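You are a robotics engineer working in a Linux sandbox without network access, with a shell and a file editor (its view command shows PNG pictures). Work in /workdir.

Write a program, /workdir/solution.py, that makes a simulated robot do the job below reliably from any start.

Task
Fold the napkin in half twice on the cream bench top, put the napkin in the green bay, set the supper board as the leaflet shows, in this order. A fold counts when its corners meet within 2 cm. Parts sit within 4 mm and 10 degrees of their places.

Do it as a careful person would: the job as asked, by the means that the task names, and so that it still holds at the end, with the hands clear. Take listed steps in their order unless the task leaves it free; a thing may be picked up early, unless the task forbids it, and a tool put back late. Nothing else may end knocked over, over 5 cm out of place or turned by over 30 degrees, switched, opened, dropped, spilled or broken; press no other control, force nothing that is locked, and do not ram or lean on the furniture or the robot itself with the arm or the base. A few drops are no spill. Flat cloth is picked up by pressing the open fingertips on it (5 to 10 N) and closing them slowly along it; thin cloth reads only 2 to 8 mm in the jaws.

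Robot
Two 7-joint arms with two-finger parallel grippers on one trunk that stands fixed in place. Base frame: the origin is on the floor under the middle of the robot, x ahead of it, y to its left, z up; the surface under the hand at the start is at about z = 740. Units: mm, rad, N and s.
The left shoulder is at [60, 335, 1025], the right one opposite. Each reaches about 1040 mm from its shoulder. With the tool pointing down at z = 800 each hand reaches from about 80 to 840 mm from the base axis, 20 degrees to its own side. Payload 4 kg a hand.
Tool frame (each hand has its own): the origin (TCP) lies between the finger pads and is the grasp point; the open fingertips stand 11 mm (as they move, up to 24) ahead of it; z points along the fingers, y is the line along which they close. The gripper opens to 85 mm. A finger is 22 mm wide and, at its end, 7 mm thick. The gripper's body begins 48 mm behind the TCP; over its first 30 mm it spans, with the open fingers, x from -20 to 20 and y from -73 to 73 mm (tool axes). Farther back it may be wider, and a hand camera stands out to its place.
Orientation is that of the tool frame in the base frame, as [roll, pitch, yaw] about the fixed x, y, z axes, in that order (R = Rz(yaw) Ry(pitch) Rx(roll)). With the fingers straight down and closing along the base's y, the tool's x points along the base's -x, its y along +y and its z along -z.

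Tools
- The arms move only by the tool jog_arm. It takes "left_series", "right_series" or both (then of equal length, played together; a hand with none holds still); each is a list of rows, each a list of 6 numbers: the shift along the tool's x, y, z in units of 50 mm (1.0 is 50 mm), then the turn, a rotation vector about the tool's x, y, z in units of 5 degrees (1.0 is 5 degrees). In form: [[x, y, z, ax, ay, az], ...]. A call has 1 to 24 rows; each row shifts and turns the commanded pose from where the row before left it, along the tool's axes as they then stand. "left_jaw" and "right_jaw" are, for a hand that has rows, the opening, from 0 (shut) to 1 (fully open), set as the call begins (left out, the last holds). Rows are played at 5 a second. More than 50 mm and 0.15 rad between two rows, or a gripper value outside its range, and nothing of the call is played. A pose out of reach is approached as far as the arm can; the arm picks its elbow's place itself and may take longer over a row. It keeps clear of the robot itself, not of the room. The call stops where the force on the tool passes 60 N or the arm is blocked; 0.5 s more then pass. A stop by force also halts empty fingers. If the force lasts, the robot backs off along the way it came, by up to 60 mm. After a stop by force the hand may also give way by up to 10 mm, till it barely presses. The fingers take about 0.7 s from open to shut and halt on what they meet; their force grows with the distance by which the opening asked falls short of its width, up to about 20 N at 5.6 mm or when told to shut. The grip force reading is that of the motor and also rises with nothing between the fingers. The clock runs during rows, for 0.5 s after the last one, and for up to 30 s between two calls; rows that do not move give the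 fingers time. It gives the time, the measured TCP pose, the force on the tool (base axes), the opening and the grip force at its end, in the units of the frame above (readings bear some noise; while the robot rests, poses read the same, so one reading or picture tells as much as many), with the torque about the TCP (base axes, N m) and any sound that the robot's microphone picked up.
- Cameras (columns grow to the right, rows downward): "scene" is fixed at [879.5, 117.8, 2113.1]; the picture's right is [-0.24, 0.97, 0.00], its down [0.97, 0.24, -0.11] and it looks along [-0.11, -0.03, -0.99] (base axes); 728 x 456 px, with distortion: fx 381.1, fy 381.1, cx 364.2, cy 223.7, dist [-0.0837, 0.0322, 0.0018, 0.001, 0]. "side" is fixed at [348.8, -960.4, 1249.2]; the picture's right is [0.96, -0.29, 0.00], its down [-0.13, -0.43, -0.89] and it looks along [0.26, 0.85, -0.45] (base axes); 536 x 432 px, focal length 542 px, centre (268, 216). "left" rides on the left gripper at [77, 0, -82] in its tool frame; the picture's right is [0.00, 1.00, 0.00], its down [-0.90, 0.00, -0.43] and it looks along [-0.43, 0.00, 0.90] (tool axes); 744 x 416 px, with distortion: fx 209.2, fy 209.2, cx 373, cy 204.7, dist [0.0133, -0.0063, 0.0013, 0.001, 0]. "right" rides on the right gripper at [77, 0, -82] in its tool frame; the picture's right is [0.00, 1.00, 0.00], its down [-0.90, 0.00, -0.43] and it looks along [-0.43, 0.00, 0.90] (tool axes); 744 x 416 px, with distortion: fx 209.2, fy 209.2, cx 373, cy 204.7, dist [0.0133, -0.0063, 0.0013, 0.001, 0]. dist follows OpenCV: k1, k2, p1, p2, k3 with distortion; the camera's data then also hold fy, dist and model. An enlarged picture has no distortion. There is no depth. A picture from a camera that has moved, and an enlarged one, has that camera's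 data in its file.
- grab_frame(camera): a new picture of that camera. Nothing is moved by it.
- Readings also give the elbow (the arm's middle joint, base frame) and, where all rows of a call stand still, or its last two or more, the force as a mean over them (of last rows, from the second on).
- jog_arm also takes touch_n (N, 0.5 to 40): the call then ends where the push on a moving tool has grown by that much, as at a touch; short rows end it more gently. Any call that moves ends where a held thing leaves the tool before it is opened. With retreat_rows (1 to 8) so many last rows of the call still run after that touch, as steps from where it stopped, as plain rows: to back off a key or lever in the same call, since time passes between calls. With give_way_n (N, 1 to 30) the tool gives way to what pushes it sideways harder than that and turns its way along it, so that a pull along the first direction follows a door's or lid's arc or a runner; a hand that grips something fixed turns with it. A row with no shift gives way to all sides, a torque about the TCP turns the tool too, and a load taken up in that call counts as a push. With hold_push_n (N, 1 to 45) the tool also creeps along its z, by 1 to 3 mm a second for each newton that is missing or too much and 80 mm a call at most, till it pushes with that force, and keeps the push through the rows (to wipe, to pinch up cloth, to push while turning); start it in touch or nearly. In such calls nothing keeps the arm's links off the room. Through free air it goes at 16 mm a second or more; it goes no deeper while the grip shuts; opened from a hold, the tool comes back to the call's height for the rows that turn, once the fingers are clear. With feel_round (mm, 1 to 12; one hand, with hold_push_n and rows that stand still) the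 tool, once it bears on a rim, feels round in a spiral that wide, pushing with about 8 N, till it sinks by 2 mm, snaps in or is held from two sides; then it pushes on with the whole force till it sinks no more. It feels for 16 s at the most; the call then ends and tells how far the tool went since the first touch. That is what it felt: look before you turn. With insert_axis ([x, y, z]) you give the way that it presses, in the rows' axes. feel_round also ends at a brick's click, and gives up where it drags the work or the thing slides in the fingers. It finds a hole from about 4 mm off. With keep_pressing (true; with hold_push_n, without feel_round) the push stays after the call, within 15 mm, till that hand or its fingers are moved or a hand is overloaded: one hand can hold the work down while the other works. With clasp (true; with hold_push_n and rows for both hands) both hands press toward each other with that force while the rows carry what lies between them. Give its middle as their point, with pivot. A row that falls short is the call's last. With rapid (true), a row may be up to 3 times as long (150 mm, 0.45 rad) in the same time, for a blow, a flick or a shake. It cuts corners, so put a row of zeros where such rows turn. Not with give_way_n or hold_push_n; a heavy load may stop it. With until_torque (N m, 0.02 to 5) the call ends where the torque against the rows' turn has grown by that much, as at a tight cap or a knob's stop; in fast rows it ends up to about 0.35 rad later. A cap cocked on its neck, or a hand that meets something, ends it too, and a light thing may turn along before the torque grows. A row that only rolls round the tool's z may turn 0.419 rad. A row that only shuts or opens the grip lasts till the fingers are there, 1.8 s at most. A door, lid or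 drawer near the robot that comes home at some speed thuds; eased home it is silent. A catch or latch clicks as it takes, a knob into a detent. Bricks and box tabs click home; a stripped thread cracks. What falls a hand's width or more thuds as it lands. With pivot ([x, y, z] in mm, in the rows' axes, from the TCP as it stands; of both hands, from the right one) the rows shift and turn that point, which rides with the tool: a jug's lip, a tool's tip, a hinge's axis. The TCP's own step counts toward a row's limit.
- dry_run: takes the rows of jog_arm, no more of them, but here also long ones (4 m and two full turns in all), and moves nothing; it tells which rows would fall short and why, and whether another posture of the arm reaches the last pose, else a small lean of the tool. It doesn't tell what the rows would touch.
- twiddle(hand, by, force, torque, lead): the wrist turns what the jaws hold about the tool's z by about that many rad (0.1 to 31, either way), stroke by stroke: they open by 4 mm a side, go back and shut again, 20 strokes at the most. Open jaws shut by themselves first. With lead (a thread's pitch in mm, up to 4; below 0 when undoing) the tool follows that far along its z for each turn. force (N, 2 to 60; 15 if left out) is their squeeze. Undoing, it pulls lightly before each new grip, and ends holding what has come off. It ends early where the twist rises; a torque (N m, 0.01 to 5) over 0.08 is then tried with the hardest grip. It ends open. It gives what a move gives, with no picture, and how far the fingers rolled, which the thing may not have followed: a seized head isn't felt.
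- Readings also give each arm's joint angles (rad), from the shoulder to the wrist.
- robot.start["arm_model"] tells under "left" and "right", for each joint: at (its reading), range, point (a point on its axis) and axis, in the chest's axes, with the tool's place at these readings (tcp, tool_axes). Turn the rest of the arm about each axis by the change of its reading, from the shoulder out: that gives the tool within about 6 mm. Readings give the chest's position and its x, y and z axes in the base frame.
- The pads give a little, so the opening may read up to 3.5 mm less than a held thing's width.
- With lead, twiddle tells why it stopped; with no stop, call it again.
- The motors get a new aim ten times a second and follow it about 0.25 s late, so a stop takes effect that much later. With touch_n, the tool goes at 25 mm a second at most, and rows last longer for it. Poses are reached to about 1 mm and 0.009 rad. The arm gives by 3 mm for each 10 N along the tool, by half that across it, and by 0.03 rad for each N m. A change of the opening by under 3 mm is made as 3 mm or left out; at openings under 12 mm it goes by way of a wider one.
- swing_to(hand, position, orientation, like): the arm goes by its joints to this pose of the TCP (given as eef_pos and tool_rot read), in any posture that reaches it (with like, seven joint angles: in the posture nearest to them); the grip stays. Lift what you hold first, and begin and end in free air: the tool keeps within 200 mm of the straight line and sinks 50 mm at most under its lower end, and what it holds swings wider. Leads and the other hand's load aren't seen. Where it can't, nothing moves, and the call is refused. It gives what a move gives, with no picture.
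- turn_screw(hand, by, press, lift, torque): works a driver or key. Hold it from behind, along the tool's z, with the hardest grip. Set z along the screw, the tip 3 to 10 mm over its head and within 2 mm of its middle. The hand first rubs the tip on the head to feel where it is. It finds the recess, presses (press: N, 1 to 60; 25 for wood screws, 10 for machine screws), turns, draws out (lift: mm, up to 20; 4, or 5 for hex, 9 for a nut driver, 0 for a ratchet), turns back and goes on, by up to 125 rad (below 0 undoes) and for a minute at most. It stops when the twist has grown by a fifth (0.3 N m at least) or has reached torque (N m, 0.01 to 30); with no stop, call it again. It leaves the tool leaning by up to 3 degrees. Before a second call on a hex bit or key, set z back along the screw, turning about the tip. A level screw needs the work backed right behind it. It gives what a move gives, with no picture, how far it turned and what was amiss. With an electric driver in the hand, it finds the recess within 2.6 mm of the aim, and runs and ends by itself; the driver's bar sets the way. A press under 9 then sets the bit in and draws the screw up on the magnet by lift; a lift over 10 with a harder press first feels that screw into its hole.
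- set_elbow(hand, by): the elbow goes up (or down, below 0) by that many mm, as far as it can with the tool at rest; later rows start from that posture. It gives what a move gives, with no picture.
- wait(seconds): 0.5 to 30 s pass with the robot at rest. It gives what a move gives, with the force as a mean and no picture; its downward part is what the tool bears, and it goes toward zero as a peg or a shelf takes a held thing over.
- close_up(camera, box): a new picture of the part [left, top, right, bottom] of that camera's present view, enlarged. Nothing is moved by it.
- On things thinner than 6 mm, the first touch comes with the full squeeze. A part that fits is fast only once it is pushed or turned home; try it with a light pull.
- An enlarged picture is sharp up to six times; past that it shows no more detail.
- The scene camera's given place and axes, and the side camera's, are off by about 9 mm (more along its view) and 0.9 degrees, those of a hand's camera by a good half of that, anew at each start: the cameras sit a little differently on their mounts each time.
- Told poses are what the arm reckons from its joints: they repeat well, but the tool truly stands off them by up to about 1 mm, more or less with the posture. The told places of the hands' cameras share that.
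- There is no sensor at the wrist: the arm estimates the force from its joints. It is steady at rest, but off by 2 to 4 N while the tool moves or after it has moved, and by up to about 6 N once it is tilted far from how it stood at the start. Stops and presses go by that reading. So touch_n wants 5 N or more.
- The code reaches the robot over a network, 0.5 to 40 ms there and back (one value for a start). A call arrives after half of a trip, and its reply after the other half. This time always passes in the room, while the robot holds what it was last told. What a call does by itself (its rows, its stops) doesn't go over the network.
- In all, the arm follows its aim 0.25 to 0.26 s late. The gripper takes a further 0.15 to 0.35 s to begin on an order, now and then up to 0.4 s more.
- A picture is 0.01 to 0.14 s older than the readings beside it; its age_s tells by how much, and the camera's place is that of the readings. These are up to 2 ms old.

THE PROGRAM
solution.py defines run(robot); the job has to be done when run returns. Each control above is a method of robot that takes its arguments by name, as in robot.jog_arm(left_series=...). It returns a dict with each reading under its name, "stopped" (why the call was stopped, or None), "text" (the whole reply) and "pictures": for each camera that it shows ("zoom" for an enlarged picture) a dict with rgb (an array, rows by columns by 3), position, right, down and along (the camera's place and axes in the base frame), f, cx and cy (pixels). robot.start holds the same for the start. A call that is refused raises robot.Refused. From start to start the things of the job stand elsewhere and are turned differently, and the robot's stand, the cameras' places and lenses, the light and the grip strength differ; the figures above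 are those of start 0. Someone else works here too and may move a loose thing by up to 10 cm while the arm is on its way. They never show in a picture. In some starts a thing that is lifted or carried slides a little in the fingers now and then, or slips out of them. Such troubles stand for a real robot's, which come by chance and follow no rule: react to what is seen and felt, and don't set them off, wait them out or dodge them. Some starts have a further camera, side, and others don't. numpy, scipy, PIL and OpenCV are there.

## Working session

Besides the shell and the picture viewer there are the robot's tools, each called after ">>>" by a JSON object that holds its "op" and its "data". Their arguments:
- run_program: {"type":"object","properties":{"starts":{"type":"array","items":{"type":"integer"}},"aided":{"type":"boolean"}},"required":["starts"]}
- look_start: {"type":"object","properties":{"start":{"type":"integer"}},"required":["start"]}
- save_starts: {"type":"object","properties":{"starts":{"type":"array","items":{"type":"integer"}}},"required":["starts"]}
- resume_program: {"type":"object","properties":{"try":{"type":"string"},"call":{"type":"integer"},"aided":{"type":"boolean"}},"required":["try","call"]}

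Start 0 reads:
time: 0.0
left_eef_pos: [485.6, 243.4, 1032.0]
left_tool_rot: [3.142, 0.0, 3.141]
left_ft_force: [0.0, 0.0, 0.0]
left_wrist_torque: [0.0, 0.0, 0.0]
left_width: 85.1
left_grasp_force: 0.0
left_joint angles: [-0.084, 0.347, -0.398, 1.51, 0.136, 1.312, 2.815]
left_elbow: [200.0, 348.0, 1421.1]
right_eef_pos: [512.3, -182.0, 1007.8]
right_tool_rot: [3.14, 0.002, 3.142]
right_ft_force: [0.0, 0.0, 0.0]
right_wrist_torque: [0.0, 0.0, 0.0]
right_width: 85.1
right_grasp_force: 0.0
right_joint angles: [-0.183, 0.559, -0.834, 1.415, 0.414, 1.347, 2.475]
right_elbow: [274.0, -377.0, 1384.1]
chest position: [-0.0, -0.2, 1024.9]
chest axes: [[1.0, 0.0, 0.0], [0.0, 1.0, 0.0], [0.0, 0.0, 1.0]]
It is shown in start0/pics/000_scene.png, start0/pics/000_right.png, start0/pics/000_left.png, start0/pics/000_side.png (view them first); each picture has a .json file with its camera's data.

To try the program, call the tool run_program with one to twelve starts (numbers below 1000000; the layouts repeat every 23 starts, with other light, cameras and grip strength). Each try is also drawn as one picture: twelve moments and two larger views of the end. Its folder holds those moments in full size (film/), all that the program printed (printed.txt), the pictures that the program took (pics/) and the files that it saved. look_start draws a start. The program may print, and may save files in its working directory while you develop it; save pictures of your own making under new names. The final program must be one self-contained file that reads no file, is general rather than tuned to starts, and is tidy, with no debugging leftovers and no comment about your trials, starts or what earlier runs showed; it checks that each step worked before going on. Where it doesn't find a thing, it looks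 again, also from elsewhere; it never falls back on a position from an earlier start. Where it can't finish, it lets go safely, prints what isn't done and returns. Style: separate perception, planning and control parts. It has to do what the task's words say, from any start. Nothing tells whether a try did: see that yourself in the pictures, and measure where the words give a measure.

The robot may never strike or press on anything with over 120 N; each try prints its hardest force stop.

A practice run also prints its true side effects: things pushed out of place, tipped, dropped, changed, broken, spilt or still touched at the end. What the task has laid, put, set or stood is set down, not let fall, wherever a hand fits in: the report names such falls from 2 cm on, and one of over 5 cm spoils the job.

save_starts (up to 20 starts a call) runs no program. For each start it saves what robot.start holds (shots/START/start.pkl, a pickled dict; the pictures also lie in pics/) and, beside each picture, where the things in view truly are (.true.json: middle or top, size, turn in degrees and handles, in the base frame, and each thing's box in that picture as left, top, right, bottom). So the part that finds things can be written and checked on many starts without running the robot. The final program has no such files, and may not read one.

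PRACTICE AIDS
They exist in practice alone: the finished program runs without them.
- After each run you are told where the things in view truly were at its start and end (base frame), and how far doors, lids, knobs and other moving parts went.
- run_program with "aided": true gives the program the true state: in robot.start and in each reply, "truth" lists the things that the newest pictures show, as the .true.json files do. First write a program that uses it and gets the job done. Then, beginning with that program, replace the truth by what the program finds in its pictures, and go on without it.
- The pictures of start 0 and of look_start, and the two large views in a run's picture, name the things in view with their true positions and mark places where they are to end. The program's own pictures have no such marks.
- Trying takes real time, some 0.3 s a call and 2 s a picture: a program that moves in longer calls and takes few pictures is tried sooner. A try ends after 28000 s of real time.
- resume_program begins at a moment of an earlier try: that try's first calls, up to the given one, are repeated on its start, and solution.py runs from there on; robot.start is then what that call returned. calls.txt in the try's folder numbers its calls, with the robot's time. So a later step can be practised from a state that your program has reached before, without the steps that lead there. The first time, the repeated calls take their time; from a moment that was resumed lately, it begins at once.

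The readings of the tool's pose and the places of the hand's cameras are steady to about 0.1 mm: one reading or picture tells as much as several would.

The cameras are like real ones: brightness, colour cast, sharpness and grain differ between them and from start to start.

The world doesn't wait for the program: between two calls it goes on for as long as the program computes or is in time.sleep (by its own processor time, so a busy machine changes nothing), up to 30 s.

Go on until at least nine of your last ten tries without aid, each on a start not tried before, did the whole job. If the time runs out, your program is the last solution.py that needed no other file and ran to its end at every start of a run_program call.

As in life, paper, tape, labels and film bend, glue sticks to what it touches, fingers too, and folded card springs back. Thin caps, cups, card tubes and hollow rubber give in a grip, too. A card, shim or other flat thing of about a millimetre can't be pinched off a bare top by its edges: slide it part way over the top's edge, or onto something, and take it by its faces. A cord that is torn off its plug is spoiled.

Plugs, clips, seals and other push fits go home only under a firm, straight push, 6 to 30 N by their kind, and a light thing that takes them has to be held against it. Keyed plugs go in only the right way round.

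```bash
cd /workdir; ls -laR . | head -50; cat start0/pics/*.json; nproc; free -g; python3 -c "import cv2, scipy, numpy; print(cv2.__version__, scipy.__version__, numpy.__version__)"; pip list 2>/dev/null
```

```text
.:
total 16
drwxr-xr-x  4 agent agent 4096 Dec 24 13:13 .
drwxr-xr-x 22 root  root  4096 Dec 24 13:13 ..
drwxr-xr-x  2 agent agent 4096 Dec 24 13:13 pics
drwxr-xr-x  3 agent agent 4096 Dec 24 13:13 start0

./pics:
total 8
drwxr-xr-x 2 agent agent 4096 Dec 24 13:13 .
drwxr-xr-x 4 agent agent 4096 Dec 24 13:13 ..

./start0:
total 12
drwxr-xr-x 3 agent agent 4096 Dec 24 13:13 .
drwxr-xr-x 4 agent agent 4096 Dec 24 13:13 ..
drwxr-xr-x 2 agent agent 4096 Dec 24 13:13 pics

./start0/pics:
total 1700
drwxr-xr-x 2 agent agent   4096 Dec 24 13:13 .
drwxr-xr-x 3 agent agent   4096 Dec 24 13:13 ..
-rw-r--r-- 1 agent agent    269 Jan  1  1970 000_left.json
-rw-r--r-- 1 agent agent 422381 Jan  1  1970 000_left.png
-rw-r--r-- 1 agent agent    271 Jan  1  1970 000_right.json
-rw-r--r-- 1 agent agent 455796 Jan  1  1970 000_right.png
-rw-r--r-- 1 agent agent    273 Jan  1  1970 000_scene.json
-rw-r--r-- 1 agent agent 462377 Jan  1  1970 000_scene.png
-rw-r--r-- 1 agent agent    194 Jan  1  1970 000_side.json
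-rw-r--r-- 1 agent agent 366108 Jan  1  1970 000_side.png
{"position": [409.1, 242.9, 1113.3], "right": [0.0011, 1.0, -0.001], "down": [0.9033, -0.0005, 0.429], "along": [0.429, -0.0014, -0.9033], "f": 209.2, "cx": 373.0, "cy": 204.7, "fy": 209.2, "dist": [0.0133, -0.0063, 0.0013, 0.001, 0], "model": "radial", "age_s": 0.127}{"position": [435.1, -182.3, 1089.2], "right": [0.0004, 1.0, 0.0005], "down": [0.9023, -0.0006, 0.4312], "along": [0.4312, 0.0003, -0.9023], "f": 209.2, "cx": 373.0, "cy": 204.7, "fy": 209.2, "dist": [0.0133, -0.0063, 0.0013, 0.001, 0], "model": "radial", "age_s": 0.133}{"position": [879.5, 117.8, 2113.1], "right": [-0.2368, 0.9716, 0.0], "down": [0.9658, 0.2354, -0.1083], "along": [-0.1052, -0.0256, -0.9941], "f": 381.1, "cx": 364.2, "cy": 223.7, "fy": 381.1, "dist": [-0.0837, 0.0322, 0.0018, 0.001, 0], "model": "radial", "age_s": 0.138}{"position": [348.8, -960.4, 1249.2], "right": [0.9564, -0.2921, 0.0], "down": [-0.1309, -0.4285, -0.894], "along": [0.2611, 0.855, -0.4481], "f": 541.8, "cx": 268.0, "cy": 216.0, "age_s": 0.14}2
               total        used        free      shared  buff/cache   available
Mem:               3           0           3           0           0           3
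Swap:              0           0           0
4.12.0 1.16.1 2.3.5
```

View /workdir/start0/pics/000_scene.png

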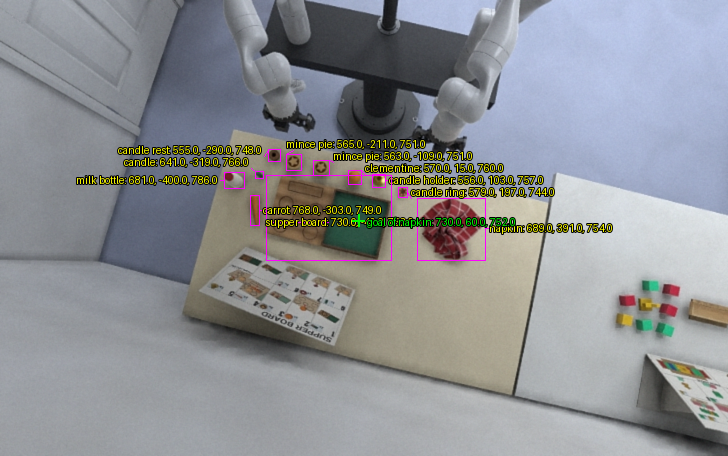

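View /workdir/start0/pics/000_right.png

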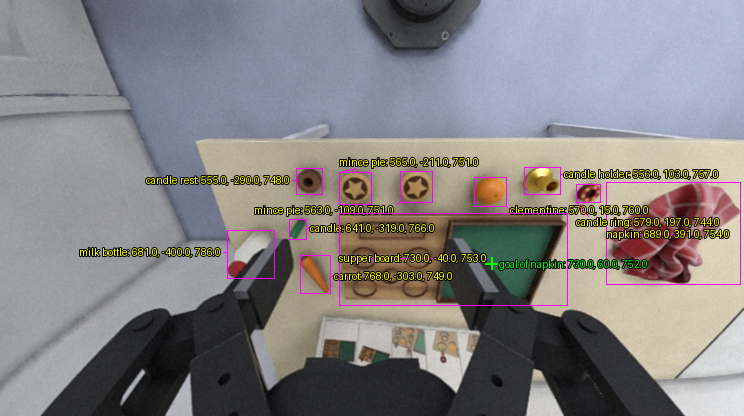

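View /workdir/start0/pics/000_left.png

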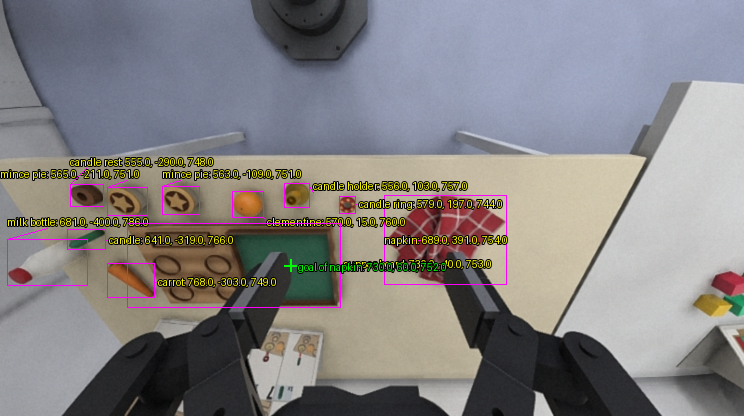

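View /workdir/start0/pics/000_side.png

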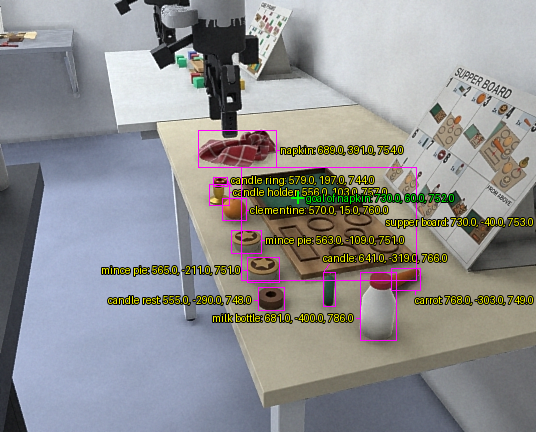

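>>> {"op": "save_starts", "data": {"starts": [0,1,2,3,4,5,6,7,8,9,10,11,12,13,14,15,16,17,18,19]}}

```text
shots/0: start.pkl, pics/000_scene.true.json, pics/000_right.true.json, pics/000_left.true.json, pics/000_side.true.json
shots/1: start.pkl, pics/000_scene.true.json, pics/000_right.true.json, pics/000_left.true.json, pics/000_side.true.json
shots/2: start.pkl, pics/000_scene.true.json, pics/000_right.true.json, pics/000_left.true.json, pics/000_side.true.json
shots/3: start.pkl, pics/000_scene.true.json, pics/000_right.true.json, pics/000_left.true.json, pics/000_side.true.json
shots/4: start.pkl, pics/000_scene.true.json, pics/000_right.true.json, pics/000_left.true.json, pics/000_side.true.json
shots/5: start.pkl, pics/000_scene.true.json, pics/000_right.true.json, pics/000_left.true.json, pics/000_side.true.json
shots/6: start.pkl, pics/000_scene.true.json, pics/000_right.true.json, pics/000_left.true.json, pics/000_side.true.json
shots/7: start.pkl, pics/000_scene.true.json, pics/000_right.true.json, pics/000_left.true.json, pics/000_side.true.json
shots/8: start.pkl, pics/000_scene.true.json, pics/000_right.true.json, pics/000_left.true.json, pics/000_side.true.json
shots/9: start.pkl, pics/000_scene.true.json, pics/000_right.true.json, pics/000_left.true.json, pics/000_side.true.json
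shots/10: start.pkl, pics/000_scene.true.json, pics/000_right.true.json, pics/000_left.true.json, pics/000_side.true.json
shots/11: start.pkl, pics/000_scene.true.json, pics/000_right.true.json, pics/000_left.true.json, pics/000_side.true.json
shots/12: start.pkl, pics/000_scene.true.json, pics/000_right.true.json, pics/000_left.true.json, pics/000_side.true.json
shots/13: start.pkl, pics/000_scene.true.json, pics/000_right.true.json, pics/000_left.true.json, pics/000_side.true.json
shots/14: start.pkl, pics/000_scene.true.json, pics/000_right.true.json, pics/000_left.true.json, pics/000_side.true.json
shots/15: start.pkl, pics/000_scene.true.json, pics/000_right.true.json, pics/000_left.true.json, pics/000_side.true.json
shots/16: start.pkl, pics/000_scene.true.json, pics/000_right.true.json, pics/000_left.true.json, pics/000_side.true.json
shots/17: start.pkl, pics/000_scene.true.json, pics/000_right.true.json, pics/000_left.true.json, pics/000_side.true.json
shots/18: start.pkl, pics/000_scene.true.json, pics/000_right.true.json, pics/000_left.true.json, pics/000_side.true.json
shots/19: start.pkl, pics/000_scene.true.json, pics/000_right.true.json, pics/000_left.true.json, pics/000_side.true.json
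```

>>> {"op": "save_starts", "data": {"starts": [20,21,22,23,24,25,26,27,28,29]}}

```text
shots/20: start.pkl, pics/000_scene.true.json, pics/000_right.true.json, pics/000_left.true.json, pics/000_side.true.json
shots/21: start.pkl, pics/000_scene.true.json, pics/000_right.true.json, pics/000_left.true.json, pics/000_side.true.json
shots/22: start.pkl, pics/000_scene.true.json, pics/000_right.true.json, pics/000_left.true.json, pics/000_side.true.json
shots/23: start.pkl, pics/000_scene.true.json, pics/000_right.true.json, pics/000_left.true.json, pics/000_side.true.json
shots/24: start.pkl, pics/000_scene.true.json, pics/000_right.true.json, pics/000_left.true.json, pics/000_side.true.json
shots/25: start.pkl, pics/000_scene.true.json, pics/000_right.true.json, pics/000_left.true.json, pics/000_side.true.json
shots/26: start.pkl, pics/000_scene.true.json, pics/000_right.true.json, pics/000_left.true.json, pics/000_side.true.json
shots/27: start.pkl, pics/000_scene.true.json, pics/000_right.true.json, pics/000_left.true.json, pics/000_side.true.json
shots/28: start.pkl, pics/000_scene.true.json, pics/000_right.true.json, pics/000_left.true.json, pics/000_side.true.json
shots/29: start.pkl, pics/000_scene.true.json, pics/000_right.true.json, pics/000_left.true.json, pics/000_side.true.json
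```

```bash
cd /workdir; ls shots/0 shots/0/pics; python3 -c "
import json
for t in json.load(open('shots/0/pics/000_scene.true.json')) if isinstance(json.load(open('shots/0/pics/000_scene.true.json')),list) else [json.load(open('shots/0/pics/000_scene.true.json'))]: print(t)
import pickle
s=pickle.load(open('shots/0/start.pkl','rb'))
for k,v in s.items():
    if k=='pictures':
        for c,p in v.items(): print(c,{a:(b.shape if a=='rgb' else b) for a,b in p.items()})
    else: print(k,':',v)
"
```

```text
shots/0:
pics
start.pkl

shots/0/pics:
000_left.json
000_left.png
000_left.true.json
000_right.json
000_right.png
000_right.true.json
000_scene.json
000_scene.png
000_scene.true.json
000_side.json
000_side.png
000_side.true.json
{'time_s': 0.0, 'things': [{'name': 'napkin', 'centre': [689.0, 391.0, 754.0], 'corners': [[620.0, 516.0, 741.0], [560.0, 374.0, 747.0], [667.0, 270.0, 744.0], [774.0, 428.0, 754.0]], 'top_z': 787.0, 'own_corners': [[719.0, 417.0, 740.0], [767.0, 352.0, 741.0], [667.0, 270.0, 744.0], [620.0, 516.0, 741.0]], 'lies_open': 0.35, 'box': [417, 198, 485, 260]}, {'name': 'cream bench top', 'top': [840.0, 130.0, 740.0], 'size': [1190.0, 690.0], 'yaw': -90.0}, {'name': 'green bay', 'top': [730.0, 60.0, 752.0], 'size': [194.0, 194.0], 'yaw': -90.0}, {'name': 'milk bottle', 'centre': [681.0, -400.0, 786.0], 'size': [47.0, 47.0, 92.0], 'yaw': -165.0, 'tilt': 0, 'foot_top_z': [740.0, 832.0], 'box': [224, 172, 244, 188]}, {'name': 'candle holder', 'centre': [556.0, 103.0, 757.0], 'size': [45.0, 45.0, 34.0], 'yaw': 154.0, 'tilt': 0, 'foot_top_z': [740.0, 774.0], 'box': [372, 174, 385, 187]}, {'name': 'clementine', 'centre': [570.0, 15.0, 760.0], 'size': [49.0, 49.0, 40.0], 'yaw': -110.0, 'tilt': 0, 'foot_top_z': [740.0, 780.0], 'box': [348, 170, 361, 184]},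 {'name': 'mince pie', 'centre': [563.0, -109.0, 751.0], 'size': [55.0, 55.0, 23.0], 'yaw': -1.0, 'tilt': 0, 'foot_top_z': [740.0, 763.0], 'box': [313, 160, 329, 175]}, {'name': 'mince pie', 'centre': [565.0, -211.0, 751.0], 'size': [55.0, 55.0, 23.0], 'yaw': -168.0, 'tilt': 0, 'foot_top_z': [740.0, 763.0], 'box': [286, 154, 301, 170]}, {'name': 'candle', 'centre': [641.0, -319.0, 766.0], 'size': [16.0, 16.0, 52.0], 'yaw': 61.0, 'tilt': 0, 'foot_top_z': [740.0, 792.0], 'box': [255, 171, 263, 178]}, {'name': 'candle ring', 'centre': [579.0, 197.0, 744.0], 'size': [32.0, 32.0, 9.0], 'yaw': -71.0, 'tilt': 0, 'foot_top_z': [740.0, 749.0], 'box': [398, 187, 407, 197]}, {'name': 'carrot', 'centre': [768.0, -303.0, 749.0], 'size': [109.0, 26.0, 26.0], 'yaw': 20.0, 'tilt': 10, 'foot_top_z': [731.0, 768.0], 'box': [250, 195, 259, 225]}, {'name': 'candle rest', 'centre': [555.0, -290.0, 748.0], 'size': [40.0, 40.0, 16.0], 'yaw': -90.0, 'tilt': 0, 'foot_top_z': [740.0, 756.0], 'box': [268, 149, 280, 161]}, {'name': 'supper board', 'centre': [730.0, -40.0, 753.0], 'size': [410.0, 216.0, 26.0], 'yaw': -90.0, 'tilt': 0, 'foot_top_z': [740.0, 766.0], 'box': [266, 175, 391, 260]}]}
stopped : None
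text : time: 0.0
left_eef_pos: [485.6, 243.4, 1032.0]
left_tool_rot: [3.142, 0.0, 3.141]
left_ft_force: [0.0, 0.0, 0.0]
left_wrist_torque: [0.0, 0.0, 0.0]
left_width: 85.1
left_grasp_force: 0.0
left_joint angles: [-0.084, 0.347, -0.398, 1.51, 0.136, 1.312, 2.815]
left_elbow: [200.0, 348.0, 1421.1]
right_eef_pos: [512.3, -182.0, 1007.8]
right_tool_rot: [3.14, 0.002, 3.142]
right_ft_force: [0.0, 0.0, 0.0]
right_wrist_torque: [0.0, 0.0, 0.0]
right_width: 85.1
right_grasp_force: 0.0
right_joint angles: [-0.183, 0.559, -0.834, 1.415, 0.414, 1.347, 2.475]
right_elbow: [274.0, -377.0, 1384.1]
chest position: [-0.0, -0.2, 1024.9]
chest axes: [[1.0, 0.0, 0.0], [0.0, 1.0, 0.0], [0.0, 0.0, 1.0]]
time : 0.0
left_eef_pos : [485.6, 243.4, 1032.0]
left_tool_rot : [3.142, 0.0, 3.141]
left_ft_force : [0.0, 0.0, 0.0]
left_wrist_torque : [0.0, 0.0, 0.0]
left_width : 85.1
left_grasp_force : 0.0
left_joint angles : [-0.084, 0.347, -0.398, 1.51, 0.136, 1.312, 2.815]
left_elbow : [200.0, 348.0, 1421.1]
right_eef_pos : [512.3, -182.0, 1007.8]
right_tool_rot : [3.14, 0.002, 3.142]
right_ft_force : [0.0, 0.0, 0.0]
right_wrist_torque : [0.0, 0.0, 0.0]
right_width : 85.1
right_grasp_force : 0.0
right_joint angles : [-0.183, 0.559, -0.834, 1.415, 0.414, 1.347, 2.475]
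right_elbow : [274.0, -377.0, 1384.1]
chest position : [-0.0, -0.2, 1024.9]
chest axes : [[1.0, 0.0, 0.0], [0.0, 1.0, 0.0], [0.0, 0.0, 1.0]]
scene {'position': array([ 879.5,  117.8, 2113.1]), 'right': array([-0.2368,  0.9716,  0.    ]), 'down': array([ 0.9658,  0.2354, -0.1083]), 'along': array([-0.1052, -0.0256, -0.9941]), 'f': 381.1, 'cx': 364.2, 'cy': 223.7, 'fy': 381.1, 'dist': array([-0.0837,  0.0322,  0.0018,  0.001 ,  0.    ]), 'model': 'radial', 'age_s': 0.138, 'rgb': (456, 728, 3)}
right {'position': array([ 435.1, -182.3, 1089.2]), 'right': array([4.e-04, 1.e+00, 5.e-04]), 'down': array([ 9.023e-01, -6.000e-04,  4.312e-01]), 'along': array([ 4.312e-01,  3.000e-04, -9.023e-01]), 'f': 209.2, 'cx': 373.0, 'cy': 204.7, 'fy': 209.2, 'dist': array([ 0.0133, -0.0063,  0.0013,  0.001 ,  0.    ]), 'model': 'radial', 'age_s': 0.133, 'rgb': (416, 744, 3)}
left {'position': array([ 409.1,  242.9, 1113.3]), 'right': array([ 0.0011,  1.    , -0.001 ]), 'down': array([ 9.033e-01, -5.000e-04,  4.290e-01]), 'along': array([ 0.429 , -0.0014, -0.9033]), 'f': 209.2, 'cx': 373.0, 'cy': 204.7, 'fy': 209.2, 'dist': array([ 0.0133, -0.0063,  0.0013,  0.001 ,  0.    ]), 'model': 'radial', 'age_s': 0.127, 'rgb': (416, 744, 3)}
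side {'position': array([ 348.8, -960.4, 1249.2]), 'right': array([ 0.9564, -0.2921,  0.    ]), 'down': array([-0.1309, -0.4285, -0.894 ]), 'along': array([ 0.2611,  0.855 , -0.4481]), 'f': 541.8, 'cx': 268.0, 'cy': 216.0, 'age_s': 0.14, 'rgb': (432, 536, 3)}
arm_model : {'left': {'at': [-0.08343, 0.34767, -0.39759, 1.51041, 0.13648, 1.31179, 2.81452], 'range': [[-3.05433, 3.05433], [-2.19911, 2.19911], [-3.05433, 3.05433], [0.03491, 2.53073], [-3.05433, 3.05433], [-2.04204, 2.04204], [-3.05433, 3.05433]], 'point': [[60.0, 330.0, -128.4], [59.6, 335.4, 0.0], [130.4, 347.7, 197.8], [200.1, 347.6, 396.4], [388.9, 276.6, 343.8], [485.8, 243.5, 316.6], [485.6, 243.3, 149.1]], 'axis': [[0.0, 0.0, -1.0], [-0.0833, 0.9965, 0.0], [0.3395, 0.0284, 0.9402], [0.286, 0.9491, -0.1319], [0.9149, -0.3114, -0.2567], [0.3221, 0.9467, -0.0005], [-0.0008, -0.0002, -1.0]], 'slides': [False, False, False, False, False, False, False], 'tcp': [485.5, 243.3, 7.1], 'tool_axes': [[-1.0, 0.0008, 0.0008], [0.0008, 1.0, -0.0002], [-0.0008, -0.0002, -1.0]]}, 'right': {'at': [-0.18256, 0.55868, -0.83409, 1.41529, 0.41417, 1.34687, 2.47523], 'range': [[-3.05433, 3.05433], [-2.19911, 2.19911], [-3.05433, 3.05433], [0.03491, 2.53073], [-3.05433, 3.05433], [-2.04204, 2.04204], [-3.05433, 3.05433]], 'point': [[60.0, -330.0, -128.4], [59.0, -335.3, 0.0], [167.5, -361.8, 178.4], [274.0, -377.1, 359.3], [430.7, -246.6, 315.8], [511.9, -182.6, 292.5], [512.0, -182.3, 125.0]], 'axis': [[0.0, 0.0, 1.0], [0.1815, 0.9834, 0.0], [-0.5212, 0.0962, -0.848], [-0.4957, 0.7747, 0.3926], [-0.7671, -0.6025, 0.2205], [-0.6177, 0.7864, 0.0], [-0.0013, -0.001, 1.0]], 'slides': [False, False, False, False, False, False, False], 'tcp': [512.2, -182.2, -17.0], 'tool_axes': [[-1.0, 0.0005, -0.0013], [0.0005, 1.0, 0.001], [0.0013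, 0.001, -1.0]]}}
```

```bash
cd /workdir; mkdir -p v; python3 -c "
import cv2, numpy as np
for g in range(2):
    ims=[]
    for s in range(g*6,g*6+6):
        im=cv2.imread(f'shots/{s}/pics/000_scene.png'); print(s, im.shape)
        im=cv2.resize(im,(728,456))
        cv2.putText(im,str(s),(10,30),0,1,(0,0,255),2); ims.append(im)
    cv2.imwrite(f'v/m{g}.png',np.vstack([np.hstack(ims[i:i+2]) for i in range(0,6,2)]))
"
```

```text
0 (456, 728, 3)
1 (456, 728, 3)
2 (456, 728, 3)
3 (456, 728, 3)
4 (456, 728, 3)
5 (456, 728, 3)
6 (456, 728, 3)
7 (456, 728, 3)
8 (456, 728, 3)
9 (456, 728, 3)
10 (456, 728, 3)
11 (456, 728, 3)
```

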